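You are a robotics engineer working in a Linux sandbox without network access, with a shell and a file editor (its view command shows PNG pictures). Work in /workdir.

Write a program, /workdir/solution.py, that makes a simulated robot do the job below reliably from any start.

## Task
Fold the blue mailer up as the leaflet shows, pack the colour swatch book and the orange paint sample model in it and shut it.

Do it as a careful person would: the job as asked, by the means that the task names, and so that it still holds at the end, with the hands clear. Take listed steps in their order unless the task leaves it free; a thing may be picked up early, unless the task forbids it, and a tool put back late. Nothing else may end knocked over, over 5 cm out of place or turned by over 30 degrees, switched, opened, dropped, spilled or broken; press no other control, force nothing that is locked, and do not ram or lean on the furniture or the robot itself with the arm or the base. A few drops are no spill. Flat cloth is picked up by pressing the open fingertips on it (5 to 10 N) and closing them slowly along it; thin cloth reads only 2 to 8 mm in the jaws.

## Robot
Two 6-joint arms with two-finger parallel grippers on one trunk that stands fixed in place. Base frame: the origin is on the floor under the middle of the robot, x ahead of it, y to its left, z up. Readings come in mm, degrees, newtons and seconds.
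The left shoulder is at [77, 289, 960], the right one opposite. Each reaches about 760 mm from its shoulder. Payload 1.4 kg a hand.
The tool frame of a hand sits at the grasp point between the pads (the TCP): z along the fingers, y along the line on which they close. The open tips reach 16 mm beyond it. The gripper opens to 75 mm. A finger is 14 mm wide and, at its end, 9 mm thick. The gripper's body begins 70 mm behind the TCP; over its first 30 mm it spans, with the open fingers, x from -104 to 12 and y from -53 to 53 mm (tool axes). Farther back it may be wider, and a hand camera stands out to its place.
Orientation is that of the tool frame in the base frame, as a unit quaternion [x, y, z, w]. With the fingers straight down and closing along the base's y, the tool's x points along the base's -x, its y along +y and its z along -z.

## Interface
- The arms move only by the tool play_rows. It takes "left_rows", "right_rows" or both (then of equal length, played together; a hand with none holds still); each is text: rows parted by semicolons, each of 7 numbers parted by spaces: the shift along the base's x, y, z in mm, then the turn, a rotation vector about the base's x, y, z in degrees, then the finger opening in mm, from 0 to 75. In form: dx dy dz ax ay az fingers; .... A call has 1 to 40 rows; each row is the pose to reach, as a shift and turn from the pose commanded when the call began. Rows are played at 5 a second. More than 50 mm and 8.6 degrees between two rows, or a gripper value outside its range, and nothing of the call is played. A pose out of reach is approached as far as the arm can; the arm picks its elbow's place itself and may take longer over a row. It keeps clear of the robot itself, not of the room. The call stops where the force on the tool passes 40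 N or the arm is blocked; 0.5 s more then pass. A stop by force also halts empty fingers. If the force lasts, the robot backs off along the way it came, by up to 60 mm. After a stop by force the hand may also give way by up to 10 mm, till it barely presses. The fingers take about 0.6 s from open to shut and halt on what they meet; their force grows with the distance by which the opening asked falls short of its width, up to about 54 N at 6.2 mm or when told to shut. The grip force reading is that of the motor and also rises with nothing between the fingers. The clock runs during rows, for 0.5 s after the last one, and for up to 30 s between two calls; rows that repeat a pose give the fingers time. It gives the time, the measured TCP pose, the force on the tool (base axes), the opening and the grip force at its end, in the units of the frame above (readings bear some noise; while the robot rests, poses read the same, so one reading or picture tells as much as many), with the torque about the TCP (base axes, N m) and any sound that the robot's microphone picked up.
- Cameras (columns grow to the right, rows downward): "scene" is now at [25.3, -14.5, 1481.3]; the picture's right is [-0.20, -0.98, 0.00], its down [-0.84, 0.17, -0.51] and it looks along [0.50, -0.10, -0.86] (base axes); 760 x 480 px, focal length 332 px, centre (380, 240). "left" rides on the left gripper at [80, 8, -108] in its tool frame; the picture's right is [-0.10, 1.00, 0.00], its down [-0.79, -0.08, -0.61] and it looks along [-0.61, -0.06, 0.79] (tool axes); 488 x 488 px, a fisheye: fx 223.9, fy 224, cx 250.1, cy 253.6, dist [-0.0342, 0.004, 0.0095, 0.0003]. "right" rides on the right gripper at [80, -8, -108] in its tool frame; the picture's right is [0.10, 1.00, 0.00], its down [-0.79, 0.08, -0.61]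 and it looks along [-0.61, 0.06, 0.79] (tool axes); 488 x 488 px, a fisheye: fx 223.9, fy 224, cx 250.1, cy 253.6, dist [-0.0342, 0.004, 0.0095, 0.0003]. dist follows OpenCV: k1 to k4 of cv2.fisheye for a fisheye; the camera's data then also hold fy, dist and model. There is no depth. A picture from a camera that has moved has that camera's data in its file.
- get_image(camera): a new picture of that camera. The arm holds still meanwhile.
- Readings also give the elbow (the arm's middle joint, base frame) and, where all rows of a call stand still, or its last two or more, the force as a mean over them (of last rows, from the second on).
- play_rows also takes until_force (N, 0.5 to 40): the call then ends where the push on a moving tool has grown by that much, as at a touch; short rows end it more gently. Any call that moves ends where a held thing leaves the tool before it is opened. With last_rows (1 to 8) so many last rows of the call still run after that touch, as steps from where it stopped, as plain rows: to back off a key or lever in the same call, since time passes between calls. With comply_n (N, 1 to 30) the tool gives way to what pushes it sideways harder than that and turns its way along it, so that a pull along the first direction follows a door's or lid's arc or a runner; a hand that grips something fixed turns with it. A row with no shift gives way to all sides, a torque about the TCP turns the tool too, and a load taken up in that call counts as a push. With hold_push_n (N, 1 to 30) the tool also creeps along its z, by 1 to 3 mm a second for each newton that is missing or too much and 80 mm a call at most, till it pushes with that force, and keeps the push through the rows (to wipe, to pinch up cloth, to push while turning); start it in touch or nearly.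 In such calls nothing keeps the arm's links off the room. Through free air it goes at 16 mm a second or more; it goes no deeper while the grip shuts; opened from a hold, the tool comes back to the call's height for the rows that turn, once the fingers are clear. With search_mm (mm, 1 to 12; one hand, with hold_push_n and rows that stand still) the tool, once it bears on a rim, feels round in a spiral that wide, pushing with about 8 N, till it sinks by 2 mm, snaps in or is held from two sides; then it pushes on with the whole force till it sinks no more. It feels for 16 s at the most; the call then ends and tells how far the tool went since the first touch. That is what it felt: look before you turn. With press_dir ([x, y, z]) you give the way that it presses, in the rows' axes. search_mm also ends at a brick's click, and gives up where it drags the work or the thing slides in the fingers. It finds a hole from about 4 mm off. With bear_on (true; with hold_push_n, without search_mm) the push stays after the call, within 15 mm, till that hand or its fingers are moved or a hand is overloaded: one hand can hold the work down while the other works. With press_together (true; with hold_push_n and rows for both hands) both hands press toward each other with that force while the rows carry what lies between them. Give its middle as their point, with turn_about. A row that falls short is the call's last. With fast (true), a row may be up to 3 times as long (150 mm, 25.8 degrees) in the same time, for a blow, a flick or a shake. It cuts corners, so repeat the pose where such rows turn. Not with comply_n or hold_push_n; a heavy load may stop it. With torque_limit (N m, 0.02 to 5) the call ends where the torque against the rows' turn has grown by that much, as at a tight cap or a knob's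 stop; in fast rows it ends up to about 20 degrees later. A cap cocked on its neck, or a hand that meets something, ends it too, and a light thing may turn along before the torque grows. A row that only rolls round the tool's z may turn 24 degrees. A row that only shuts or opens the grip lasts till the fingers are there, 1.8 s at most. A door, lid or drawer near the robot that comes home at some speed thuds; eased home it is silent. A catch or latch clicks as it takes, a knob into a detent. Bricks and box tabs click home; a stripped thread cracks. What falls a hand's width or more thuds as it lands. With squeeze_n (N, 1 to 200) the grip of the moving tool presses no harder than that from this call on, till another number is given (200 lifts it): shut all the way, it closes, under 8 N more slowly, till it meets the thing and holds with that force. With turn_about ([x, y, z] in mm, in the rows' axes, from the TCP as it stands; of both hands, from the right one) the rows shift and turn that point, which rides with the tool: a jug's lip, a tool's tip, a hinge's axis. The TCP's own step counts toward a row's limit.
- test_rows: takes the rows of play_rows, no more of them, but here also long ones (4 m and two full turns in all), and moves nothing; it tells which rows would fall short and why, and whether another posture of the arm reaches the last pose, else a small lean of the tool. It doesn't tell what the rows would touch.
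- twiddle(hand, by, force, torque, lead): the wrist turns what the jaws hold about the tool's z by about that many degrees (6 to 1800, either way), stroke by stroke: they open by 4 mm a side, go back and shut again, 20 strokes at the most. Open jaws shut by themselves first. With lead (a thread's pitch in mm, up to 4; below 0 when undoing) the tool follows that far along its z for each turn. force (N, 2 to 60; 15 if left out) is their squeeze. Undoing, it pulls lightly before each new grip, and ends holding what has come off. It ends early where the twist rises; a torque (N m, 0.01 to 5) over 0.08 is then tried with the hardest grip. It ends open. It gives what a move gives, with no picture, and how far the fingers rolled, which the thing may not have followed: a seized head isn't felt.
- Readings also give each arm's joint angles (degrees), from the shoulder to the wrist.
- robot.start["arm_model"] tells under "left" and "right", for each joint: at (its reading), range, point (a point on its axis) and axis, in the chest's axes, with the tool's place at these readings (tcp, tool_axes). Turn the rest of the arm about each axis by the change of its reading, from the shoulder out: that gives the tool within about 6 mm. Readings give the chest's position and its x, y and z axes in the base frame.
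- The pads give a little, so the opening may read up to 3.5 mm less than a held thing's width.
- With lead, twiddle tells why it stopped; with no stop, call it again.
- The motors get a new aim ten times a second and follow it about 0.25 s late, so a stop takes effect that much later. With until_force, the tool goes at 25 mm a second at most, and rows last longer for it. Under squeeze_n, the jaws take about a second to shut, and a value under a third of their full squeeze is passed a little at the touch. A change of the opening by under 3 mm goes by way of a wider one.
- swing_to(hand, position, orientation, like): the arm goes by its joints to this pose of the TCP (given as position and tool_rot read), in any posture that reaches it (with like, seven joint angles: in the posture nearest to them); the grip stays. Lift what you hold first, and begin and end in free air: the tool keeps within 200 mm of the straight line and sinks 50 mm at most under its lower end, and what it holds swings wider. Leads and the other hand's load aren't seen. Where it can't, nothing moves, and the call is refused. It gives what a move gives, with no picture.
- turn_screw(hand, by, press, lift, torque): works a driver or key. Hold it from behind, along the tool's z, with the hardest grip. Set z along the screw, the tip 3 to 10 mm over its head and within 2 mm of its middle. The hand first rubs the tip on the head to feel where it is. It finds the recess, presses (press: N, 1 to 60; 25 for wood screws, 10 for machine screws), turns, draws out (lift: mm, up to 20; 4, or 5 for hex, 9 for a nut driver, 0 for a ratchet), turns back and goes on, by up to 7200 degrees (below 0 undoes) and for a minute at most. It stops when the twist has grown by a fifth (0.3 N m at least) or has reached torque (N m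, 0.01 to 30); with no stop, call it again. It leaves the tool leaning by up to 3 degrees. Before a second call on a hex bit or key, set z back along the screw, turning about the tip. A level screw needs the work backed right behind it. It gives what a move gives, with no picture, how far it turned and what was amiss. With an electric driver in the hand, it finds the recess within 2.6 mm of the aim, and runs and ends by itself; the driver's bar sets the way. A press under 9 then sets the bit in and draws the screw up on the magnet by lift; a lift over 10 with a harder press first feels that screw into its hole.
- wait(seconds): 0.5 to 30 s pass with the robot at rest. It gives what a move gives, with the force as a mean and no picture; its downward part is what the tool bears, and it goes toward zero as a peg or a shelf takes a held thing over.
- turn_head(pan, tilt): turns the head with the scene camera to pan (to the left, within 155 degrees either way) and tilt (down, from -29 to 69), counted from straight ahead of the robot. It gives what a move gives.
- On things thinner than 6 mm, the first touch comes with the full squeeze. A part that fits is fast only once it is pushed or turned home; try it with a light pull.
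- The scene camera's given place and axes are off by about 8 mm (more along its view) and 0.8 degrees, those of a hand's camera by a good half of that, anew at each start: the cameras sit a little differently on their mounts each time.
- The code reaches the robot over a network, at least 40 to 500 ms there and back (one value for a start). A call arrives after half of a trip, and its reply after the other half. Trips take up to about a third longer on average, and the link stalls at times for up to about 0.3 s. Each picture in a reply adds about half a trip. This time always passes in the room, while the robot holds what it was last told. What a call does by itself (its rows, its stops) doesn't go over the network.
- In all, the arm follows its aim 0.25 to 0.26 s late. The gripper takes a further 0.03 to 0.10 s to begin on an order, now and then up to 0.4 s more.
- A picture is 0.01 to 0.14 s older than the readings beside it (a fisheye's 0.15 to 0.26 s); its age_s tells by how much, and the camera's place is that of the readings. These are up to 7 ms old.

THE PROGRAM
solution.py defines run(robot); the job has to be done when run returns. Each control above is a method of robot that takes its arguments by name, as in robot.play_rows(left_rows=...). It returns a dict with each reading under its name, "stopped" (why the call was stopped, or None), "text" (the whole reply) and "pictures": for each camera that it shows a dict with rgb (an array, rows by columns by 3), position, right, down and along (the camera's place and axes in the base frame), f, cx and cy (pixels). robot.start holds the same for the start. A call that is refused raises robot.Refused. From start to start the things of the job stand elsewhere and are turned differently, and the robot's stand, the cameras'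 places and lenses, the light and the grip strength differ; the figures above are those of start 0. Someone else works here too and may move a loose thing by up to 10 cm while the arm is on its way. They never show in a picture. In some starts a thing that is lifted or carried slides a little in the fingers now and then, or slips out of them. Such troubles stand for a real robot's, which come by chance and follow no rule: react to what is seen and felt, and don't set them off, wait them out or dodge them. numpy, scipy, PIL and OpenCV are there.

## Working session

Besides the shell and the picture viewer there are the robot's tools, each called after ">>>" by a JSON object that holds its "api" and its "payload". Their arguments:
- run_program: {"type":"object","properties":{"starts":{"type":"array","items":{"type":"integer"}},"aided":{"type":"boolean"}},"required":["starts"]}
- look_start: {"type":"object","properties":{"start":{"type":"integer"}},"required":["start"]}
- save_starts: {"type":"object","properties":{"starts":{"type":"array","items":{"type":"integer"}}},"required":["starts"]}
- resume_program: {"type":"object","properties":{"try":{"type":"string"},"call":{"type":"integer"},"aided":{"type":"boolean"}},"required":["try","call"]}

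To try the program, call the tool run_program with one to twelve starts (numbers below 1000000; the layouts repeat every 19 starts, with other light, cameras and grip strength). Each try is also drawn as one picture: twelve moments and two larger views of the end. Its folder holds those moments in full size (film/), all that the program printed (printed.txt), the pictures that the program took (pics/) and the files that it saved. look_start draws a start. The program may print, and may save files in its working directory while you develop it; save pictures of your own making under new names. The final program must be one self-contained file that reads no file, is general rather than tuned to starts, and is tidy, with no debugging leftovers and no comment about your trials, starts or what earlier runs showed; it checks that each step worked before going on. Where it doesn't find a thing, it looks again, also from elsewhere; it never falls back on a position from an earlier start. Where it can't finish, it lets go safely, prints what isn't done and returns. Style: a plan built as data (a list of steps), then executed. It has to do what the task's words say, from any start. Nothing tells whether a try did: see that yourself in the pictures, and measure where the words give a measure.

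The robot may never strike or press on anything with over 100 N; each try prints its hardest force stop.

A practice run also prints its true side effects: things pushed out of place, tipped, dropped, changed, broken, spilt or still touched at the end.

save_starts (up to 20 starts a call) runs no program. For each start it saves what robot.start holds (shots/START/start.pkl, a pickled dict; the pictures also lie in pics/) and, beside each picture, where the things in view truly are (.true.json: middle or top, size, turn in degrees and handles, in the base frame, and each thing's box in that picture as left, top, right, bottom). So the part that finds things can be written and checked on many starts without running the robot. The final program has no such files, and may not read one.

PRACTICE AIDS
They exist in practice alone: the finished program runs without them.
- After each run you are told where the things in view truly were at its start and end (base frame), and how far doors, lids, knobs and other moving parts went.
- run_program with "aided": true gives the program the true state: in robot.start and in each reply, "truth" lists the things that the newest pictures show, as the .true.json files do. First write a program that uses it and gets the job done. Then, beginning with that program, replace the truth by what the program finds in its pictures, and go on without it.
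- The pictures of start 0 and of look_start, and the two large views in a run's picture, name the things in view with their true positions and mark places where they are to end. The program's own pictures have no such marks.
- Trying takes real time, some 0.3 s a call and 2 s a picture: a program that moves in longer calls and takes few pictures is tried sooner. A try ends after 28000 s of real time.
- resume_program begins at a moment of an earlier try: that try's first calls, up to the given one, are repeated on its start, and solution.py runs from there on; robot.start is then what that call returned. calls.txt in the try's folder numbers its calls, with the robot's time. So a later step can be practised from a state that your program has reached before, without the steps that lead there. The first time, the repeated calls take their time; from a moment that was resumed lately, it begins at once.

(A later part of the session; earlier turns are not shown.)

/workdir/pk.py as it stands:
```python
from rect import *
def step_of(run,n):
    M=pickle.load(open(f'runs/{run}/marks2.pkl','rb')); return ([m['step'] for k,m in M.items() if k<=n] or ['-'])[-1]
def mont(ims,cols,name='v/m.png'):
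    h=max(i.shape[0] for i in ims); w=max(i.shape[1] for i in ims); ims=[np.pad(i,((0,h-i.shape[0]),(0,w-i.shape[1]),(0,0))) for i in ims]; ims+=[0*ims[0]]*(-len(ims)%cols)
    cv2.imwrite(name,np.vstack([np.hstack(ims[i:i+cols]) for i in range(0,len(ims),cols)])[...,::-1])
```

```bash
cd /workdir; sed -n 1,340p job.py
```

```text
from ways import *

# ---------------------------------------------------------------- the job

SEEN = .55  # a picture agrees with the belief if this share of the edges lies where it should


class Job(Rig):
    def __init__(self, robot):
        super().__init__(robot)
        self.hinge = self.radius = self.angle = self.rise = self.site = None

    def note(self, tag, hand=None):
        pass

    # ------------------------------------------------------------ looking

    def expect(self, name, angle, spread):
        self.belief.assume(Belief.CREASE[name], angle, spread)

    def crease(self, name):
        return self.belief.angles[name]

    def look(self, camera):
        self.track()
        self.belief.loosen(camera)
        view = self.view(camera)
        belief = self.belief.seen(view)
        if belief.share < SEEN + .1:
            self.belief.doubt(Belief.PLACE, vec(8, 8, 3))
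            belief = max(belief, self.belief.sought(view, 48, 12), key=lambda trial: trial.merit)
        if belief.share < SEEN:
            raise Trouble(f'the {camera} camera does not find the mailer where it should be')
        self.belief = belief
        self.anchor()
        return view

    def views(self, middle):
        """Pictures of the table round a point, taken from one place after another."""
        for pan in (5, -15, 20):
            self.call('turn_head', pan=pan, tilt=60)
            yield self.view('scene')
        for hand in set(HANDS) - {self.holder}:
            self.travel(hand, overlook(hand, middle, self.belief.frames()), np.eye(4))
            self.belief.loosen(hand)
            view = self.view(hand)
            self.park(hand)
            yield view

    def find_mailer(self, reach=150, turn=60):
        """Searches for the mailer, and for more and more of its creases, until a picture agrees."""
        self.belief.doubt(Belief.PLACE, vec(reach, reach, turn) / 2)
        for view in self.views(self.belief.place):
            belief = self.belief.sought(view, reach, turn)
            if belief.share > SEEN + .2:
                self.belief = belief
                return view
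            reach, turn = 330, 180
            self.belief.doubt([Belief.CREASE[name] for name in CREASES if self.crease(name) > 10], 12)
        raise Trouble('the mailer is not to be found')

    def find_item(self, name, middle):
        """The place of the book or the model: near this middle if it is there, else anywhere on the table."""
        for view in self.views(middle):
            camera = self.belief.camera(view)[0]
            for window in [middle] + [vec(self.site.front + 200, y) for y in (-250, 0, 250)]:
                place, score = match_item(view, camera, name, window, 160)
                if score > .45 and self.site.front < place[0] < self.site.back + 40:
                    return place
        raise Trouble(f'the {name} is not to be found')

    def survey(self):
        """Finds the mailer and the room round it, and learns how each arm's readings are off."""
        self.belief.mean[Belief.PLACE] = 430, 130, 0
        for hand in HANDS:
            self.park(hand)
        view = self.find_mailer(330, 180)
        camera = self.belief.camera(view)[0]
        tray = match_item(view, camera, 'model', vec(450, -100), 300)[0][:2]
        self.site = find_site(view, camera, self.belief.frames(), tray)
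        tray = (self.find_item('model', tray) + self.find_item('book', tray))[:2] / 2
        self.site = find_site(view, camera, self.belief.frames(), tray)
        for hand in (RIGHT, LEFT):
            self.travel(hand, overlook(hand, self.belief.place, self.belief.frames()), np.eye(4))
            self.look(hand)
            self.park(hand)

    def shows(self, creases, spare):
        """Whether these creases are seen to be folded far enough, with this much to spare."""
        if any(self.belief.spread(name) > 4 for name in creases):
            for hand in set(HANDS) - {self.holder}:
                self.park(hand)
        self.look('scene')
        return all(self.crease(name) >= least + spare for name, least in creases.items())

    def back_off(self):
        """Lets go and takes both hands away."""
        holder, self.holder, self.loads = self.holder, None, {}
        if holder:
            self.belief.doubt([Belief.CREASE[name] for name in carried_by(self.hinge.name)[-2:]], 15)
        hands = sorted(HANDS, key=lambda hand: hand == holder)
        for hand in hands:
            with suppress(Trouble):
                self.regain(hand)
            here, way_out = self.read(hand), self.hinge.depth(self.radius) + 24 if hand == holder else 70
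            if here.tip[2] < TABLE + 170 or hand == holder:
                here = here._replace(gap=30 if hand == holder else min(75, here.gap + 14 * (here.gap > 1)))
                with suppress(Trouble):
                    self.play(hand, [here] * 3, squeeze_n=200)
                with suppress(Trouble):
                    self.play(hand, [here._replace(tip=here.tip + 10 * Z - way_out * here.axes[:, 2])])
        for hand in hands * 2:
            with suppress(Trouble):
                self.park(hand)

    def recover(self, creases):
        """Gets clear of the mailer and finds it again, with these creases in doubt."""
        self.back_off()
        self.belief.doubt([Belief.CREASE[name] for name in creases], 25)
        self.find_mailer()

    # ------------------------------------------------------------ choosing where to work

    def grips(self):
        """The pinches by which the mailer can be carried as it is now."""
        front, back, lid = (self.crease(name) for name in ('front', 'back', 'lid'))
        grips = [Grip(self.holder, self.hinge, self.angle, self.radius)] if self.holder else []
        for hand in HANDS:
            if min(self.crease(side + ' wing') for side in HANDS) > 50:
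                grips += [Grip(hand, hinge, self.crease('flap'), FLAP_GRIP) for hinge in flap_hinges(hand)]
                continue
            if min(self.crease(side + ' outer') for side in HANDS) < 80:
                grips += [Grip(hand, hinge, max(front, SCOOP), WALL_GRIP) for hinge in wall_need(hand, 0).options]
            if back > 38:
                grips += [Grip(hand, hinge, lid, LID_GRIP) for hinge in lid_hinges(hand, back, self.crease(hand + ' wing') < 20)]
        return grips

    def crowding(self, places):
        return self.site.crowding(self.belief.angles, places)

    def room(self, needs):
        return min((need.rooms(self.belief.place[None]).max() for need in needs), default=99)

    def prospect(self, need):
        """How well a need can be met here or at a place nearby."""
        moves = lattice([(-90, 90), (-180, 180), (-60, 60)], 30)
        places = self.belief.place + moves
        return (np.minimum(need.rooms(places).max(0), 14) - abs(moves) @ vec(.02, .02, .05) - .4 * self.crowding(places)).max()

    def settle(self, hold, *needs, any_grip=False):
        """Brings the mailer to where these needs are met, and has it held as asked or not at all."""
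        for _ in range(5):
            self.track()
            grips, held = self.grips(), 0 if self.holder else None
            fit = bool(hold) and self.holder == hold.hand and (
                any_grip or self.hinge in hold.options and self.radius < GRIP[self.hinge.name] + 1)
            if fit and self.room([hold._replace(options=[self.hinge]), *needs]) > 10:
                return
            route, room = plan_move(self.belief.place, grips, held, hold, needs, self.crowding, not fit)
            self.note('station %s %.0f %s' % (route[-1][1], room, [k for k, _ in itertools.groupby(n for n, _ in route)]))
            if room < -4:
                raise Trouble('there is no place at which the hands reach the work')
            carried = [place for _, place in itertools.takewhile(lambda stop: stop[0] == held, route)]
            if len(carried) > 1:
                self.park(OTHER[self.holder])
                self.carry(carried)
            route = route[len(carried):]
            if route and self.holder:
                self.let_go()
                route = route[1:]
            if not route:
                return
            grip = grips[route[0][0]]
            self.park(OTHER[grip.hand])
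            self.pinch(grip.hand, grip.hinge, grip.radius, SCOOP if grip.hinge.name == 'front' else -90)
        raise Trouble('the mailer does not come to its place')

    def shove(self, need):
        """Slides the flat blank to where this need is met."""
        for _ in range(6):
            route, room = plan_move(self.belief.place, PRESSES, None, None, [need], self.crowding, False)
            self.note('station %s %.0f %s' % (route[-1][1], room, [k for k, _ in itertools.groupby(n for n, _ in route)]))
            if len(route) == 1 or self.room([need]) > 3:
                return
            hand, way = PRESSES[route[1][0]]
            places = [place for _, place in itertools.takewhile(lambda stop: stop[0] is not None, route[1:])]
            self.park(OTHER[hand])
            self.travel(hand, way.but(60 * Z))
            self.look(hand)
            self.go(hand, way.but(22 * Z))
            self.ease(hand, way.but(12 * Z), way.but(4 * Z))
            self.go(hand, *[way.but(press=SHOVE)] * 2, steady=True, shift=8)
            poses, before = self.poses_along(places, self.belief.place), self.true_frame(hand)
            self.play(hand, [self.aim(hand, way.but(press=SHOVE), pose) for pose in poses + poses[-1:] * 3], shift=14, turn=5)
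            moved = self.true_frame(hand) @ np.linalg.inv(before) @ self.belief.pose
            self.belief.mean[Belief.PLACE] = *moved[:2, 3], np.arctan2(moved[1, 0], moved[0, 0]) / RAD
            self.note('shoved', hand)
            self.go(hand, way.but(press=SHOVE), way.but(5 * Z), way.but(60 * Z))
            self.park(hand)
            self.find_mailer()
            self.note('found')

    # ------------------------------------------------------------ holding the mailer by a panel

    def lift_edge(self, hand, hinge, touch, first):
        """Breaks the crease of a flat panel, so that its edge stays a little off the table."""
        def pose(lean, gap, press=0):
            return straddle(hinge, 8, lean, gap, press)

        start = pose(-2, 75)
        self.travel(hand, start.but(55 * Z))
        self.look(hand)
        self.go(hand, start.but(22 * Z))
        self.ease(hand, start.but(12 * Z))
        for _ in range(3 * touch):
            misses = self.touch_down(hand, start)
            self.note('touch %s' % np.round(misses, 1), hand)
            self.go(hand, start.but(9 * Z), steady=True)
            if np.abs(misses).max() < 4:
                break
        self.ease(hand, start.but(6 * Z), start.but(3 * Z))
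        self.go(hand, start.but(press=2), *[pose(first, 75, 20)] * 2, steady=True, shift=10)

        def squeezing(lean, width):
            way = pose(lean, width, 20)
            return way._replace(at=way.tip, pad=0, gap=0)

        self.go(hand, *[squeezing(first, hinge.width + 8)] * 3, steady=True, squeeze_n=12)
        width = self.opening(hand)
        self.note('squeezed %.1f' % self.reading[hand + '_finger_force'], hand)
        if width > hinge.width + (1 if touch else -5):
            ways = [squeezing(lean, width) for lean in steps(first + 1.5, 40, 5)]
            ways = ways[:5] + [way for way in ways[5:] if reach_room(hand, self.belief.place[None], [way])[0] > 2]
            with suppress(Trouble):
                self.go(hand, *ways, *ways[-1:] * 6, steady=True)
            self.note('lift %.1f' % self.reading[hand + '_finger_force'], hand)
            lean = np.arcsin(self.where(hand).axes[:, 2] @ hinge.out) / RAD
            with suppress(Trouble):
                self.go(hand, pose(lean, 75, 8), pose(.6 * lean, 75, 4), pose(.3 * lean, 75), turn=5, squeeze_n=200)
            self.go(hand, pose(0, 75).but(45 * Z))
            self.expect(hinge.name, 20, 8)
        else:
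            self.go(hand, squeezing(0, width).but(press=0), squeezing(0, width).but(20 * Z, press=0), start.but(45 * Z), squeeze_n=200)
        self.belief.doubt(Belief.PLACE, vec(6, 6, 3))

    def scoop(self, hand, hinge):
        """Pinches a panel whose edge is a little off the table."""
        self.travel(hand, hinge.way(hinge.width + 14, 30, SCOOP, 40, pad=-1))
        self.look(hand)
        rest = min(self.crease(hinge.name), SCOOP)
        over = np.clip((hinge.width * sin(rest) - 6 - hinge.corner) / sin(SCOOP) + hinge.corner, 6, 24)

        def lower_finger(angle, gap=None):
            gap = over * np.tan((SCOOP - angle) * RAD) + CARD if gap is None else gap
            return hinge.way(hinge.width * cos(angle) - over * cos(SCOOP), hinge.width * sin(angle) - over * sin(SCOOP) - 1,
                             SCOOP, gap, pad=-1)

        start = lower_finger(rest, 40)
        self.go(hand, start.but(26 * hinge.out + 12 * Z))
        self.ease(hand, start.but(24 * hinge.out + 4 * Z), start.but(14 * hinge.out + Z), start)
        self.note('scoop %.0f' % over, hand)
        self.go(hand, lower_finger(rest, lower_finger(rest).gap + 8), *map(lower_finger, np.linspace(rest, SCOOP, 5)),
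                *[lower_finger(SCOOP, 0)] * 3, steady=True, shift=15)
        self.grasped(hand, hinge, SCOOP, hinge.width - over)

    def pinch(self, hand, hinge, radius, least=-90):
        """Pinches a panel that stands up."""
        depth = hinge.depth(radius)
        self.travel(hand, hinge.at(self.belief.angles).grip(max(self.crease(hinge.name), least), radius, 44).but(back=depth + 26))
        self.look(hand)
        hinge, angle = hinge.at(self.belief.angles), max(self.crease(hinge.name), least)
        self.go(hand, hinge.grip(angle, radius, 40).but(back=depth + 10), hinge.grip(angle, radius, 30),
                *[hinge.grip(angle, radius)] * 3)
        self.grasped(hand, hinge, angle, radius)

    def take(self, hand, hinge):
        """Pinches a panel next to the table, flat or raised."""
        for attempt in range(4):
            if self.crease(hinge.name) > 42:
                return self.pinch(hand, hinge, hinge.width - 36, SCOOP)
            if self.crease(hinge.name) > (23, 23, 17, 11)[attempt]:
                return self.scoop(hand, hinge)
            flat = self.crease(hinge.name) < 4
            self.lift_edge(hand, hinge, flat, (-3.5, -2, -4.5, -1)[attempt] if flat else -4.5)
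            self.look(hand)
        raise Trouble(f'the {hinge.name} panel stays flat')

    def grasped(self, hand, hinge, angle, radius):
        self.note('pinch', hand)
        if self.opening(hand) < EMPTY:
            raise Trouble(f'the {hand} hand missed the {hinge.name} panel')
        self.holder, self.hinge, self.radius, self.angle, self.rise = hand, hinge, radius, angle, 0
        self.held_way = hinge.grip(angle, radius)
        self.anchor()
        self.held_error *= (*hinge.line[:2], 0)  # the pinch draws the card into line with the fingers

    def bend(self, angle, press=0, rise=0, under=None):
        """Turns the held panel about its crease, and the panel that bears it to the angle under."""
        def hinge(bearing):
            return self.hinge.at({**self.hinge.angles, parent: bearing})

        parent = PANELS[self.hinge.name].parent
        start = vec(self.hinge.angles.get(parent, 0), self.angle, self.rise)
        end = vec(start[0] if under is None else under, angle, rise)
        way = hinge(end[0]).grip(angle, self.radius)
        self.go(self.holder, *[hinge(b).grip(a, self.radius, 0, min(press, 4)).but(up * Z) for b, a, up in steps(start, end, 6, 6, 20)],
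                *[way.but(rise * Z, press=press)] * 2)
        self.hinge, self.angle, self.rise, self.held_way = hinge(end[0]), angle, rise, way
        self.expect(self.hinge.name, angle, 4)
        if under is not None:
            self.expect(parent, under, 4)

    def swing_lid(self, back, lid=0, press=0, rise=0):
        self.bend(lid, press, rise, back)

    def poses_along(self, places, start):
        """The mailer's frames along a route, smoothed and begun at this place."""
        places = vec(*places[:1] * 2, *places, *places[-1:] * 2)
        places[:, 2] = np.unwrap(places[:, 2], period=360)
        places = (places[:-2] + places[1:-1] + places[2:]) / 3 - places[0] + start
        return [place_frame(place, self.belief.mean[Belief.HEIGHT]) for place in places]

    def carry(self, places):
        poses = self.poses_along(places, self.held_place())
        self.play(self.holder, [self.aim(self.holder, self.held_way.but(4 * Z), pose) for pose in poses] +
                  [self.aim(self.holder, self.held_way, poses[-1])] * 2)
        self.track()
        self.belief.doubt(Belief.PLACE, vec(4, 4, 2))

    def let_go(self, angle=None):
        hand, hinge, radius, angle = self.holder, self.hinge, self.radius, angle or self.angle
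        self.bend(angle)
        self.track()
        self.go(hand, *[hinge.grip(angle, radius, gap) for gap in (8, 22, 30, 30)])
        self.holder = None
        self.go(hand, hinge.grip(angle, radius, 30).but(back=hinge.depth(radius) + 24))
        self.expect(hinge.name, angle, 8)
        self.belief.doubt(Belief.PLACE, vec(3, 3, 1.5))
        return hand
```

```bash
cd /workdir; sed -n 341,700p job.py; cat dev.py
```

```text
    # ------------------------------------------------------------ the folds

    def fold_front(self):
        needs = [front_need(hand, self.site) for hand in HANDS]
        if not self.holder:
            if max(self.room([need]) for need in needs) < 3:
                self.shove(max(needs, key=self.prospect))
            need = max(needs, key=lambda need: self.room([need]))
            self.take(need.hand, need.best(self.belief.place))
        hand = self.holder
        self.bend(80)
        self.settle(wall_need(hand, 70, 110, FRONT_FOLD + 3), any_grip=True)
        self.bend(FRONT_FOLD, 5)
        self.wait(8)
        self.note('over', hand)
        self.bend(80)

    def fold_back(self, hand=LEFT):
        """Raises the back wall with one hand, while the other one keeps the base down."""
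        def pose(angle):
            return under_flap(toward, angle).on(side)

        side, needs = OTHER[hand], back_needs(hand)
        self.settle(*needs)
        hinge, toward = (need.best(self.belief.place) for need in needs[1:3])
        outward = -SIGN[side] * X
        self.travel(side, pose(0).but(65 * outward + 35 * Z))
        self.look(side)
        self.bend(45, rise=100)
        self.go(side, pose(0).but(50 * outward + 12 * Z), pose(0).but(8 * Z))
        self.ease(side, pose(0))
        self.let_go(WALL_LOW)
        self.travel(hand, presser(hinge).but(65 * Z))
        self.go(hand, presser(hinge).but(20 * Z))
        self.go(hand, presser(hinge, 4), presser(hinge, HOLD), presser(hinge, HOLD), shift=12)
        self.note('press', hand)
        with suppress(Trouble):
            for angle in steps(10, BACK_RAISE, 12):
                self.ease(side, pose(angle))
        self.wait(5)
        self.note('back held', side)
        self.go(side, *map(pose, steps(angle - 8, 35, 10)), pose(35).but(70 * outward))
        self.go(hand, presser(hinge, 3), presser(hinge).but(65 * Z))
        self.expect('back', 50, 8)
        self.belief.doubt(Belief.PLACE, vec(5, 5, 3))
        self.look(side)

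    def set_back(self, hand=RIGHT):
        """Bends the back wall far over, so that it stays up."""
        self.settle(lid_need(hand, (60, 0), (80, 0)))
        self.swing_lid(80)
        self.settle(lid_need(hand, (80, 0), (115, 0), (BACK_FOLD, -5)))
        self.swing_lid(BACK_FOLD, -5, 4)
        self.wait(9)
        self.note('back over', hand)
        self.swing_lid(80)

    def hold_side(self, side):
        self.settle(*side_needs(side, self.crease(OTHER[side] + ' outer') > 80))

    def lean_out(self, side, angle, press=0, rise=0):
        """Leans the front wall out, unless the other side already holds it upright."""
        if self.hinge.name == 'lid':
            self.swing_lid(88, 0, .6 * press, rise)
        else:
            self.bend(angle, press, rise)

    def fold_ear(self, side, end):
        def pose(angle, out=0, up=0):
            return behind_ear(end, self.crease(end), angle).but(vec(-out, 0, up)).on(side)

        if end == 'back':
            self.settle(*back_ear_needs(side))
            self.swing_lid(87, LID_BACK * (self.crease(OTHER[side] + ' outer') < 80), 6)
        else:
            self.hold_side(side)
            self.lean_out(side, 88, LID_HOLD)
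        self.travel(side, pose(-15, 45, 20))
        self.look(side)
        start = max(self.crease(f'{side} {end} ear') - 25, -15)
        self.go(side, pose(start, 25), pose(start))
        self.ease(side, *map(pose, steps(start + 5, EAR_FOLD, 16)))
        self.wait(7)
        self.note('ear held', side)
        self.ease(side, pose(EAR_FOLD - 25), pose(EAR_FOLD - 55), keep=.5)
        self.go(side, *map(pose, steps(EAR_FOLD - 55, 45, 15)), pose(45, 25, 10), pose(45, 50, 30))
        self.expect(f'{side} {end} ear', 80, 10)
        if end == 'back':
            self.swing_lid(86 if self.crease(OTHER[side] + ' outer') > 80 else 74, 5)
        self.look(side)

    def raise_side(self, side):
        def beside(x, z):
            return at_side(x, z, 48, forward=0).on(side)

        self.hold_side(side)
        self.travel(side, beside(-240, 35))
        self.look(side)
        self.lean_out(side, 70, rise=70)
        self.go(side, beside(-235, 18), beside(-188, 18))
        self.lean_out(side, 76, press=LID_HOLD)
        self.ease(side, *[under_side(a).on(side) for a in steps(15, 65, 11)])
        self.lean_out(side, 90, HOLD)
        self.ease(side, *[under_side(a).on(side) for a in steps(65, 92, 13)])
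        self.wait(3)
        self.note('side up', side)
        self.go(side, *[under_side(a).on(side) for a in steps(90, 28, 12)], under_side(28).but(-30 * X).on(side))
        for name, angle, spread in (('outer', 48, 8), ('top', 3, 4), ('inner', 2, 3)):
            self.expect(f'{side} {name}', angle, spread)
        self.look(side)

    def roll_side(self, side):
        def stroke(z, gap=0, press=0):
            return at_side(-85, z, 0, gap).but(press=press).on(side)

        self.settle(*roll_needs(side))
        self.swing_lid(UPRIGHT, -3, 5)
        start = min(self.crease(side + ' outer') - 20, 40)
        self.travel(side, under_side(start).but(-30 * X).on(side))
        self.look(side)
        self.note('upright', side)
        self.go(side, under_side(start).on(side))
        self.ease(side, *[under_side(a).on(side) for a in steps(start + 5, 90, 13)])
        self.ease(side, *[rolling(a).on(side) for a in steps(0, 90, 16)])
        for name, angle, spread in (('outer', 88, 4), ('top', 85, 8), ('inner', 12, 6)):
            self.expect(f'{side} {name}', angle, spread)
        self.look(side)
        self.note('roll 90', side)
        self.ease(side, *[rolling(a).on(side) for a in steps(90, 160, 13)])
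        self.note('roll 160', side)
        self.heard = ''
        self.go(side, rolling(169).but(press=5).on(side), rolling(178).but(press=8).on(side), *[stroke(21, 0, 10)] * 3, steady=True, shift=8)
        self.note('closed', side)
        for squeeze in (8, 12, 18):
            if 'click' not in self.heard:
                self.go(side, stroke(19, 15), stroke(19, 15), stroke(32, 15), stroke(32, 15))
                self.go(side, *[stroke(32)] * 4, stroke(28, 0, 10), *[stroke(24, 0, 20)] * 2, squeeze_n=squeeze, shift=10)
                self.note('stroke', side)
                self.go(side, *[stroke(24, 0, 20)] * 3, squeeze_n=200)
        self.go(side, stroke(19), stroke(19, 30), stroke(19, 30), stroke(19, 30), stroke(90, 30))
        for name, angle in (('outer', 90), ('top', 87), ('inner', 93)):
            self.expect(f'{side} {name}', angle, 3)
        self.look(side)

    def pick(self, hand, option, name, place):
        """Takes the book or the model from where it lies, with the fingertips next to its foot."""
        def pose(up, gap=0, press=0):
            return self.local(item_grip(option, vec(*place[:2], TRAY_FLOOR + up), place[2], gap)).but(press=press)

        length, width, height = ITEMS[name]
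        for _ in range(3):
            self.travel(hand, pose(75, width + 28))
            self.belief.loosen(hand)
            view = self.view(hand)
            found, score = match_item(view, self.belief.camera(view)[0], name, place, 130)
            if score < .33:
                raise Trouble(f'the {hand} camera does not find the {name}')
            move = vec(*(found - place)[:2], wrap(2 * (found - place)[2]) / 2)
            place = place + move
            self.note('item %.2f %s' % (score, np.round(move)))
            if abs(move).max() < 22:
                break
        self.go(hand, pose(37, width + 28))
        self.ease(hand, pose(29, width + 28), pose(8, width + 28))
        self.go(hand, *[pose(0, width + 28, 2)] * 2, steady=True, shift=8)
        self.note('down', hand)
        self.go(hand, *[pose(1)] * 6, steady=True, squeeze_n=30)
        self.go(hand, pose(45), pose(95), shift=20)
        self.note('picked', hand)
        if abs(self.opening(hand) - width) > 8:
            raise Trouble(f'the {name} is not in the {hand} hand')
        thing = lattice([(-length / 2, length / 2), (-width / 2, width / 2), (-2, height)], 15)
        self.loads[hand] = thing @ spin(Z * place[2]).T @ self.true_frame(hand)[:3, :3]

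    def pack(self, name):
        """Lays the book in the middle of the mailer, or the model on the book."""
        def pose(shift, gap=0):
            return item_grip(setting, rest + shift, 0, gap, OFF_LID)

        for hand in set(HANDS) - {self.holder}:
            self.park(hand)
        place, gap = self.find_item(name, self.site.tray), ITEMS[name][1] + 9
        rest = vec(0, -4, CARD / 2 + 3 + (ITEMS['book'][2] if name == 'model' else 0))
        need = max((pack_need(hand, vec(*place[:2], TRAY_FLOOR + 8), place[2], rest) for hand in HANDS), key=self.prospect)
        self.settle(None, need)
        hand, (taking, setting) = need.hand, need.best(self.belief.place)
        self.park(OTHER[hand])
        self.look('scene')
        self.pick(hand, taking, name, place)
        self.travel(hand, pose(vec(0, -35, 88)))
        self.look(hand)
        self.go(hand, pose(vec(0, -8, 81)))
        self.ease(hand, pose(vec(0, -3, 73)), pose(30 * Z), pose(2 * Z))
        self.note('SET', hand)
        del self.loads[hand]
        self.go(hand, *[pose(up * Z, gap) for up in (2, 2, 2, 73)], pose(vec(0, -35, 98), gap), steady=True, squeeze_n=200)
        self.park(hand)

    def holds(self, name):
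        """Whether the book or the model is seen to lie in the mailer."""
        self.look('scene')
        return any(share_in_mailer(view, self.belief.camera(view)[0], self.belief.pose, name) > .3
                   for view in self.views(self.belief.place))

    def fold_wing(self, side):
        def pose(angle, out=0):
            return behind_wing(self.belief.angles, angle).but(-out * X).on(side)

        self.settle(*wing_needs(side, self.belief.angles))
        self.swing_lid(88, 0, 6)
        self.travel(side, pose(-20, 45))
        self.look(side)
        start = max(self.crease(f'{side} wing') - 30, -20)
        self.go(side, pose(start, 25), pose(start))
        self.ease(side, *map(pose, steps(start + 5, WING_FOLD, 16)))
        self.wait(7)
        self.note('wing held', side)
        self.ease(side, pose(WING_FOLD - 25), pose(WING_FOLD - 55), keep=.5)
        self.go(side, *map(pose, steps(WING_FOLD - 55, 55, 15)), pose(55, 60))
        self.expect(f'{side} wing', 92, 10)
        self.look(side)

    def fold_flap(self):
        """Breaks the flap's crease; the hand that has the best reach for it also tucks it in."""
        def needs(hand):
            return flap_need(hand), tuck_need(hand), backstop_need(OTHER[hand], self.site)

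        hand = max(HANDS, key=lambda hand: min(map(self.prospect, needs(hand))))
        self.settle(*needs(hand))
        self.park(OTHER[hand])
        self.bend(FLAP_RAISE, 5)
        self.wait(4)
        self.note('flap held', hand)
        self.let_go(50)
        self.look(hand)

    def pinch_ridge(self, hand, option):
        """Folds the flap toward the lid, between the fingertips."""
        def pose(flap, spare):
            return astride(option, self.crease('back'), self.crease('lid'), flap, spare).on(hand)

        self.travel(hand, pose(self.crease('flap') - 10, 25).but(35 * Z))
        self.look(hand)
        self.go(hand, pose(self.crease('flap') - 12, 25).but(12 * Z))
        for angle in steps(self.crease('flap') - 12, FLAP_FOLD, 14):
            self.ease(hand, pose(angle, np.interp(angle, [70, 112], [20, 0])))
            self.note('  fold %.0f' % angle, hand)
        self.expect('flap', FLAP_FOLD - 5, 5.5)
        self.belief.doubt(Belief.CREASE['lid'], 4)
        self.look(hand)
        self.note('looked', hand)

    def lower_lid(self, hand, option, goal):
        for angle in steps(self.crease('lid'), goal, 9):
            self.ease(hand, astride(option, 90, angle, FLAP_FOLD).on(hand))
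            self.note('  arc %.0f' % angle, hand)
        self.expect('lid', goal - 4, 5.5)
        self.expect('flap', FLAP_FOLD + 5, 5.5)
        self.belief.doubt(Belief.PLACE, vec(5, 5, 2))

    def break_lid(self, hand, option):
        """Breaks the lid's crease, while the other hand keeps the mailer from sliding."""
        other = OTHER[hand]
        stand = backstop(backstop_need(other, self.site).best(self.belief.place)).on(other)
        self.park(hand)
        self.travel(other, stand.but(BACKSTOP_OFF))
        self.look(other)
        self.go(other, stand.but(vec(0, -20, 22)))
        self.ease(other, stand.but(vec(0, -12, 10)), stand.but(vec(0, -5, 5)), stand.but(vec(0, 1, 4)))
        self.go(other, *[stand.but(Y, press=8)] * 2, steady=True)
        self.note('backstop', other)
        self.belief.doubt(Belief.PLACE, vec(3, 3, 1))
        self.pinch_ridge(hand, option)
        self.lower_lid(hand, option, 36)
        self.wait(2)
        self.note('backstop', other)
        self.go(other, stand.but(3 * Z), stand.but(vec(0, -35, 8)), stand.but(BACKSTOP_OFF))
        self.park(other)
        self.look(hand)
        self.note('looked', hand)

    def tuck(self, hand, option):
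        """Lowers the lid by its pinched ridge, so that the flap passes inside the front wall."""
        if self.crease('lid') < 25:
            self.break_lid(hand, option)
        else:
            self.park(OTHER[hand])
            self.pinch_ridge(hand, option)
        for extra in (2, 8, 14):
            self.lower_lid(hand, option, LID_TUCKED + extra)
            self.look(hand)
            self.note('looked', hand)
            if self.crease('lid') > LID_TUCKED - 6:
                break
        self.go(hand, shutting(option, LID_TUCKED + 6, 0, self.aims[hand].gap).on(hand), steady=True, shift=8, turn=4)
        self.note('  turned', hand)
        self.go(hand, shutting(option, LID_TUCKED + 8).on(hand), steady=True, shift=6)
        self.note('  opened', hand)

    def shut(self):
        """Tucks the flap in, unless it is in, and presses the lid down."""
        def pose(angle, press=0):
            return shutting(option, angle, press).on(hand)

        hand = max(HANDS, key=lambda hand: self.room([tuck_need(hand)]))
        option = tuck_need(hand).best(self.belief.place)
        if self.crease('lid') < LID_TUCKED - 4:
            self.tuck(hand, option)
        else:
            self.travel(hand, pose(self.crease('lid') - 10).but(25 * Z))
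            self.look(hand)
            self.go(hand, pose(self.crease('lid') - 10))
        for angle in steps(LID_TUCKED + 8, 90, 9):
            self.ease(hand, pose(angle))
            self.note('  down %.0f' % angle, hand)
        self.go(hand, *[pose(91, 8)] * 2)
        self.wait(20)
        self.note('shut', hand)
        self.go(hand, pose(91), pose(80), pose(55), pose(55).but(40 * Z), shift=14)
        self.expect('lid', 80, 15)
        self.expect('flap', 80, 10)
        self.park(hand)
        self.wait(10)
"""development hooks: truth, logging, dry runs"""
import glob, copy, os, re, sys, pickle, contextlib, traceback, json
from job import *
np.set_printoptions(precision=1, suppress=True, linewidth=200)
TRUE = {'front': 'front wall', 'back': 'back wall', 'lid': 'lid', 'flap': 'tuck flap'}
SHORT = {'front': 'F', 'back': 'B', 'lid': 'lid', 'flap': 'fl'}
for s in HANDS:
    for a, b, c in (('front ear', 'front ear', 'fe'), ('back ear', 'back ear', 'be'), ('outer', 'outer wall', 'o'), ('top', 'wall top', 't'), ('inner', 'inner wall', 'i'), ('wing', 'lid wing', 'w')):
        TRUE[f'{s} {a}'] = f'{s} {b}'; SHORT[f'{s} {a}'] = s[0] + c
LAY={0:((473,72,-33),(483,-290),(714,-79),238),1:((414,288,150),(344,-154),(650,-18),212),2:((333,200,-67),(428,-204),(657,-66),209),3:((411,312,-73),(467,-37),(689,52),234),4:((452,178,-66),(565,-257),(734,-140),292),5:((428,197,-106),(488,-260),(702,-92),234),6:((481,114,-77),(439,-228),(740,8),330),7:((377,293,-120),(530,-124),(724,-44),228),8:((421,258,-178),(321,-143),(689,-2),202),9:((462,254,-53),(515,-42),(730,40),234),10:((439,159,-115),(492,-192),(702,-120),244),11:((512,85,43),(438,-191),(756,-76),273),12:((490,245,-73),(508,-141),(766,65),340),13:((310,294,-123),(444,-134),(666,17),190),14:((427,276,-70),(468,-93),(724,100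),292),15:((366,271,-47),(305,0),(586,8),177),16:((379,108,-80),(571,-200),(695,-162),292),17:((429,126,138),(391,-288),(650,-120),190),18:((461,132,-63),(504,-222),(740,-56),324)}
def ints(v): return ' '.join('%.0f' % x for x in v)
import act
_wr=act.within_reach; NUDGED={}
def wr(hand,aim):
    out=_wr(hand,aim); d=np.linalg.norm(rotvec(out.axes@aim.axes.T))+np.linalg.norm(out.tip-aim.tip)
    if d>3:
        w=[t.name+':%d'%t.lineno for t in traceback.extract_stack() if t.filename.endswith('job.py')][-2:]; k=' '.join(w); NUDGED[k]=max(NUDGED.get(k,0),round(d))
    return out
act.within_reach=wr
import job as job_, plan
NAMES = {'book': 'colour swatch book', 'model': 'orange paint sample model'}
class Hooks:
    def __init__(s, robot):
        s.dry = getattr(robot, 'dry', False) is True; s.truth = {}; s.log = []; s.n = 0; s.looks = []
        s.heed(robot.start); s.marks = {}; s.resumed = None
        if not s.dry and robot.start['t'] > 5:
            best = []
            for f in sorted(glob.glob(f'/workdir/runs/*_start{start_number()}/marks2.pkl')):
                best += [(abs(m['reading']['t'] - robot.start['t']) + sum(abs(np.array(m['reading'][h + '_position']) - robot.start[h + '_position']).sum() for h in HANDS), f, m) for m in pickle.load(open(f, 'rb')).values()]
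            e, f, m = min(best, key=lambda b: b[0]); print('resumed', f, m['step'], m['n'], 'off', round(e, 1))
            s.__dict__.update({k: v for k, v in m.items() if k != 'truth'}); s.robot, s.reading, s.resumed = robot, robot.start, m['step']
            s.truth = {**m['truth'], **s.truth}; return
        super().__init__(robot)
        if s.dry:
            s.tell(); _, tr, lf, ed = LAY[start_number() % 19]; s.site = Site(ed, lf[0] - 8, vec(*tr))
            job_.match_item = lambda v, c, name, *a: (s.find_item(name), 1); job_.find_site = lambda *a: s.site
    def tight(s, score):
        if score < -3: NUDGED['tight ' + [t.name+':%d'%t.lineno for t in traceback.extract_stack() if t.filename.endswith('job.py')][-1]] = round(score)
    def command(s, hand, way, pose=None): return super().command(hand, way._replace(press=0) if s.dry else way, pose)
    def heed(s, r):
        for t in r.get('truth') or []: s.truth[t['name'].replace('blue mailer ', '')] = t
    def call(s, control, **k):
        r = super().call(control, **k); s.n += 1; s.heed(r)
        s.log.append((control, k, {a: b for a, b in r.items() if a != 'pictures'}))
        if control == 'get_image' and not s.dry: s.last_pic = r['pictures'][k['camera']]
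        for l in r.get('text', '').split('\n'):
            if re.search('click|sound|heard|thud|crack|microph', l): print(s.n, 'SOUND', l[:100])
        if r.get('stopped') and 'left the tool' not in r['stopped']: print(s.n, 'STOP', r['stopped'][:75])
        return r
    def true_state(s):
        m = s.truth['blue mailer']; return vec(*m['centre'][:2], m['yaw']), {k: s.truth[v]['now'] for k, v in TRUE.items() if v in s.truth}
    def tell(s):
        p, a = s.true_state(); b = s.belief; b.assume(Belief.PLACE, p, vec(.4, .4, .35)); b.assume(Belief.HEIGHT, 741.25, .1)
        for k, v in a.items(): b.assume(Belief.CREASE[k], v, .6)
    def view(s, camera):
        if s.dry: s.n += 1; s.robot.r['t'] += 2; return type('V', (), dict(name='scene', given=np.eye(4)))
        v = super().view(camera); b = s.belief
        s.looks.append(dict(n=s.n, cam=camera, pic=s.last_pic, mean=b.mean.copy(), cov=b.cov.copy(), mount=dict(b.mount), nominal=b.nominal, truth=dict(s.truth), reading={k: x for k, x in s.reading.items() if k not in ('pictures', 'truth', 'text')}))
        return v
    def posted(s, camera, old):
        b = s.belief; s.looks[-1].update(post=b.mean.copy(), share=b.share); jump = s.where(camera).at - old if camera in HANDS else vec(0)
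        off = {k: (b.angles[k], v) for k, v in s.true_state()[1].items() if abs(b.angles[k] - v) > 9 and b.spread(k) < 4 and not ('ear' in k and s.crease(k.split()[0] + ' outer') > 80)} if 'blue mailer' in s.truth else {}
        if b.share < .66 or abs(jump).max() > 10 or off: print(s.n, 'look', camera, '%.2f' % b.share, f'[{ints(jump)}]', *[f'{SHORT[k]}~{x:.0f}/{v:.0f}' for k, (x, v) in off.items()])
    def look(s, camera):
        s.track()
        if s.dry: return s.view(camera)
        old = s.where(camera).at if camera in HANDS else 0; v = super().look(camera); s.posted(camera, old); return v
    def find_mailer(s, *a):
        if s.dry: s.tell() if a else 0; return s.view('scene')
        v = super().find_mailer(*a); s.posted('scene', 0); return v
    def find_item(s, name, *a):
        if s.dry: t = s.truth[NAMES[name]]; return vec(*t['centre'][:2], t['yaw'])
        p = super().find_item(name, *a); t = s.truth.get(NAMES[name])
        if t and abs(p[:2] - t['centre'][:2]).max() > 20: print(s.n, 'item off', name, ints(p[:2] - t['centre'][:2]))
        return p
    def shows(s, *a): return s.dry or super().shows(*a)
    def holds(s, *a): return s.dry or super().holds(*a)
    def recover(s, creases):
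        s.note('BEFORE'); s.view('scene'); super().recover(creases); s.note('AFTER')
    said = {}
    def note(s, tag, hand=None):
        if s.dry: return print(' ', re.sub(r'np.int32\((\d+)\)', r'\1', tag)) if tag.startswith('station') and os.environ.get('V') else None
        if tag.startswith('station'): return
        out = f'{s.n} {tag}'; p, a = s.true_state() if 'blue mailer' in s.truth else (s.belief.place, s.belief.angles)
        if hand:
            f = s.belief.pose[:3, :3].T @ s.reading.get(hand + '_mean force', s.reading[hand + '_force'])
            out += f' {hand[0]}[{ints(s.where(hand).at)}] F[{ints(f)}] op{s.opening(hand):.0f}'
        if 'blue mailer' in s.truth:
            d = s.belief.pose[:2, :2].T @ (p[:2] - s.belief.place[:2]); m = s.truth['blue mailer']
            out += f' err[{ints(d)} y{wrap(p[2] - s.belief.place[2]):.0f}]' + (f' z{m["centre"][2] - 741:.0f} t{m["tilt"]}' if m['tilt'] or m['centre'][2] > 743 else '')
        ch = {k: v for k, v in a.items() if abs(v - s.said.get(k, 0)) > 2.5 or tag.isupper() and abs(v) > 2.5}; s.said = {**s.said, **ch}
        out += ' | ' + ' '.join(f'{SHORT[k]}={v:.0f}' for k, v in ch.items())
        if tag in ('END', 'SET', '== swatch book', '== paint sample') and s.truth:
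            for n in NAMES.values():
                t = s.truth[n]; out += f' {n[:3]}[{ints(out_of(place_frame(p), vec(*t["centre"])))} y{wrap(t["yaw"] - p[2]):.0f} t{t.get("tilt")}]'
        if tag in ('== survey', 'found', 'AFTER'): out += f' at {ints(p)} site {ints([s.site.front, s.site.back, *s.site.tray])}'
        print(out)
    def mark(s, step):
        if s.dry: return
        s.wait(.5); m = copy.deepcopy({k: v for k, v in s.__dict__.items() if k not in ('robot', 'log', 'looks', 'marks', 'last_pic', 'resumed', 'reading')})
        s.marks[s.n] = dict(m, step=step, reading={k: v for k, v in s.reading.items() if k not in ('pictures', 'truth', 'text')})
    def save(s):
        pickle.dump(s.marks, open('marks2.pkl', 'wb')); print('marks', ' '.join(f'{m["step"]}:{n}' for n, m in s.marks.items()).replace('left ', 'l').replace('right ', 'r'))
        pickle.dump(s.log, open('log.pkl', 'wb')); pickle.dump(s.looks, open('looks.pkl', 'wb'))
def start_number(): return int(os.environ.get('ST') or re.findall(r'start(\d+)', os.getcwd())[-1])
def whole(j, last=None):
    names = [p.name for p in plan.PLAN]
    for step in plan.PLAN[names.index(j.resumed or 'survey'):names.index(last or 'lid') + 1]:
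        j.mark(step.name)
        def action(job, *a):
            try: step.action(job, *a)
            except Trouble as e:
                print('TROUBLE', [f'{t.name}:{t.lineno}' for t in traceback.extract_tb(e.__traceback__)[1:4]])
                if job.dry: raise RuntimeError(e)
                raise
            job.note('-- ' + step.name)
        ok = plan.carry_out(j, step._replace(action=action)); j.note('== ' + step.name)
        if not ok: print('GAVE UP', step.name); break
    j.mark('end'); j.back_off(); j.wait(30); j.view('scene'); j.note('END')
def main(robot, last=None, cls=Job):
    j = type('Dev', (Hooks, cls), {})(robot); NUDGED.clear()
    if j.dry: whole(j, last); return print('  nudged', NUDGED) if NUDGED else None
    with open('log.txt', 'w', buffering=1) as o, contextlib.redirect_stdout(o):
        try: whole(j, last)
        except BaseException as e:
            print('FAILED', repr(e)[:200], [f'{t.name}:{t.lineno}' for t in traceback.extract_tb(e.__traceback__)[1:]])
            try: j.note('END'); j.view('scene')
            except BaseException: pass
        finally:
            print('t', j.reading['t'], NUDGED); j.save()
            if not os.environ.get('SEE'): robot.turn_head(pan=150, tilt=-25)
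```

```bash
cd /workdir; cat sh.py; cat tb; cat lg; cat ev.py; ./tb 040 | head -80
```

```text
"""sh.py RUN:n,n ... : pictures with the fit"""
from ev import *
ims=[]
for arg in sys.argv[1:]:
    run,ns=arg.split(':'); run=run.replace('/','_start')
    for l in load(run):
        if str(l['n']) in ns.split(','):
            if os.environ.get('T'): b=belief(l); v=mkview(l,b); b=b.fitted(v,b.mean)
            elif 'post' in l: b=prior(l); v=mkview(l,b); b.mean=l['post']; b.share=l['share']
            else: b=prior(l); b.doubt(b.PLACE,vec(2,2,1)); b.doubt(np.arange(4,21),np.where(abs(b.mean[4:21])>10,3,1)); v=mkview(l,b); b=b.seen(v)
            im=draw(l,b,v); cv2.putText(im,f"{run[9:]} {l['n']} {step_of(run,l['n'])} {b.share:.2f}",(4,16),0,.5,(255,255,0),1); ims.append(im)
mont(ims,3)
#!/bin/bash
# tb RUN : troubles of a run
for r in /workdir/runs/$1_start${2:-*}; do echo "# $(basename $r | sed 's/.*start//'): $(grep -E '^[a-z ]+: |GAVE|FAILED|STOP' $r/log.txt | cut -c1-100 | sed 's/ camera does not find the mailer where it should be/ LOST/; s/the //g' | uniq -c | sed 's/^ *//; s/^1 //' | tr '\n' ';')"; done
#!/bin/bash
# lg RUN [starts] [from-pattern] : logs of a run
R=$1; S=${2:-*}; P=${3:-.}
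for s in ${S//,/ }; do for r in /workdir/runs/${R}_start$s; do echo "# $(basename $r)"; cut -c1-170 $r/log.txt | sed 's/  */ /g; s/ err\[-\?[01] -\?[01] y-\?[01]\]//; s/-0\b/0/g' | awk -v p="$P" 'f||$0~p{f=1;print}' ; done; done; date +%H:%M
"""ev.py RUN... : tracking from the saved priors, without the truth"""
import sys,time
from pk import *
def prior(l):
    b=Belief(); b.mean,b.cov,b.mount,b.nominal=l['mean'].copy(),l['cov'].copy(),l['mount'],l['nominal']
    if l['cam'] in HANDS: b.assume(b.POSTURE[l['cam']],0,b.POSTURE_SPREAD)
    return b
def mkview(l,b):
    v=View(l['cam'],l['pic']); parts=[]
    for h in HANDS:
        r=l['reading']; ax=Rotation.from_quat(r[h+'_tool_rot']).as_matrix(); q=solve_joints(h,r[h+'_position']+TIP*ax[:,2],ax)[0]+b.offsets(h)
        parts+=arm_parts(h,q,max(r[h+'_opening'],0))[:3 if h==l['cam'] else None]
    v.hide(b.camera(v)[0],parts); return v
def truth(l):
    m=l['truth']['blue mailer']; return vec(*m['centre'][:2],m['yaw']),{k:l['truth'][v]['now'] for k,v in TRUE.items() if v in l['truth']},m['tilt']
def errs(b,l):
    p,a,t=truth(l); d=b.pose[:2,:2].T@(p[:2]-b.place[:2]); return vec(*d,wrap(p[2]-b.place[2])),{k:a[k]-b.angles[k] for k in a}
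def draw(l,b,v,zoom=None):
    im=l['pic']['rgb'].copy(); im[v.hidden>0]=im[v.hidden>0]*.6+(60,0,0); cam=b.camera(v)[0]; k=1; o=vec(0,0)
    if l['cam']=='scene':
        o=np.clip(v.project(cam,b.mean[:3]+50*Z)-122,0,(760-244,480-244)).astype(int); k=2; im=cv2.resize(im[o[1]:o[1]+244,o[0]:o[0]+244],None,fx=2,fy=2,interpolation=cv2.INTER_CUBIC)
    ed,rows,miss,found,inv=b.measure(v,2.5)
    for p,pl,f,m,i in zip((v.project(cam,ed.point)-o+.5)*k-.5,ed.plain,found,miss,inv):
        if i: cv2.circle(im,tuple(int(x) for x in p),1,((0,255,0) if pl else (0,255,255)) if f and abs(m)<1.5 else ((255,0,0) if pl else (255,0,255)),-1)
    return im
if __name__=='__main__':
  for run in sys.argv[1:]:
    print('#',run); t=time.time()
    for l in load(run):
        b=prior(l); b.doubt(b.PLACE,vec(2,2,1)); b.doubt(np.arange(4,21),np.where(abs(b.mean[4:21])>10,3,1))
        e0,a0=errs(b,l); v=mkview(l,b); b=b.seen(v); e,a=errs(b,l); step=step_of(run,l['n'])
        if b.share<.7 or abs(e).max()>5 or max(abs(x) for k,x in a.items() if 'ear' not in k or 'ear' in step)>6 or os.environ.get('A'):
            print(l['n'],step,l['cam'],'%.2f'%b.share,'t%d'%truth(l)[2],f'[{ints(e0)}]->[{ints(e)}]',' '.join(f'{SHORT[k]}:{a0[k]:.0f}>{a[k]:.0f}' for k in a if abs(a[k])>5 or abs(a0[k])>12),flush=True)
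    print('t',round(time.time()-t))
# 101: 
# 103: swatch book: left arm fell short in row 17 (row 17: arm would meet robot's body; short b;paint sample: a pose is out of right arm's reach;paint sample: mailer is not to be found;paint sample: model is not in left hand;paint sample: left LOST;paint sample: mailer is not to be found;GAVE UP paint sample;
# 106: front wall: a pose is out of right arm's reach;4 front wall: a pose is out of left arm's reach;GAVE UP front wall;
# 108: back wall: left arm fell short in row 21 (row 21: arm would meet robot's body; short by ;right back ear: left hand missed lid panel;4 right back ear: mailer is not to be found;GAVE UP right back ear;
# 109: right back ear: left LOST;5 paint sample: left arm fell short in row 5 (row 5: arm would meet robot's body; short by;GAVE UP paint sample;
# 110: 5 back wall upright: right LOST;GAVE UP back wall upright;
# 111: 5 swatch book: right camera does not find book;GAVE UP swatch book;
# 112: front wall: front panel stays flat;
# 95: 5 swatch book: a pose is out of right arm's reach;GAVE UP swatch book;
# 96: 56 STOP stopped in row 3 (left hand): arm was blocked (hand on something outsid;front wall: stopped in row 3 (left hand): arm was blocked (hand on something outside); comma;5 back wall upright: right LOST;GAVE UP back wall upright;
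# 97: front wall: a pose is out of left arm's reach;4 front wall: left arm has no way there;GAVE UP front wall;
# 98: swatch book: book is not in right hand;
```

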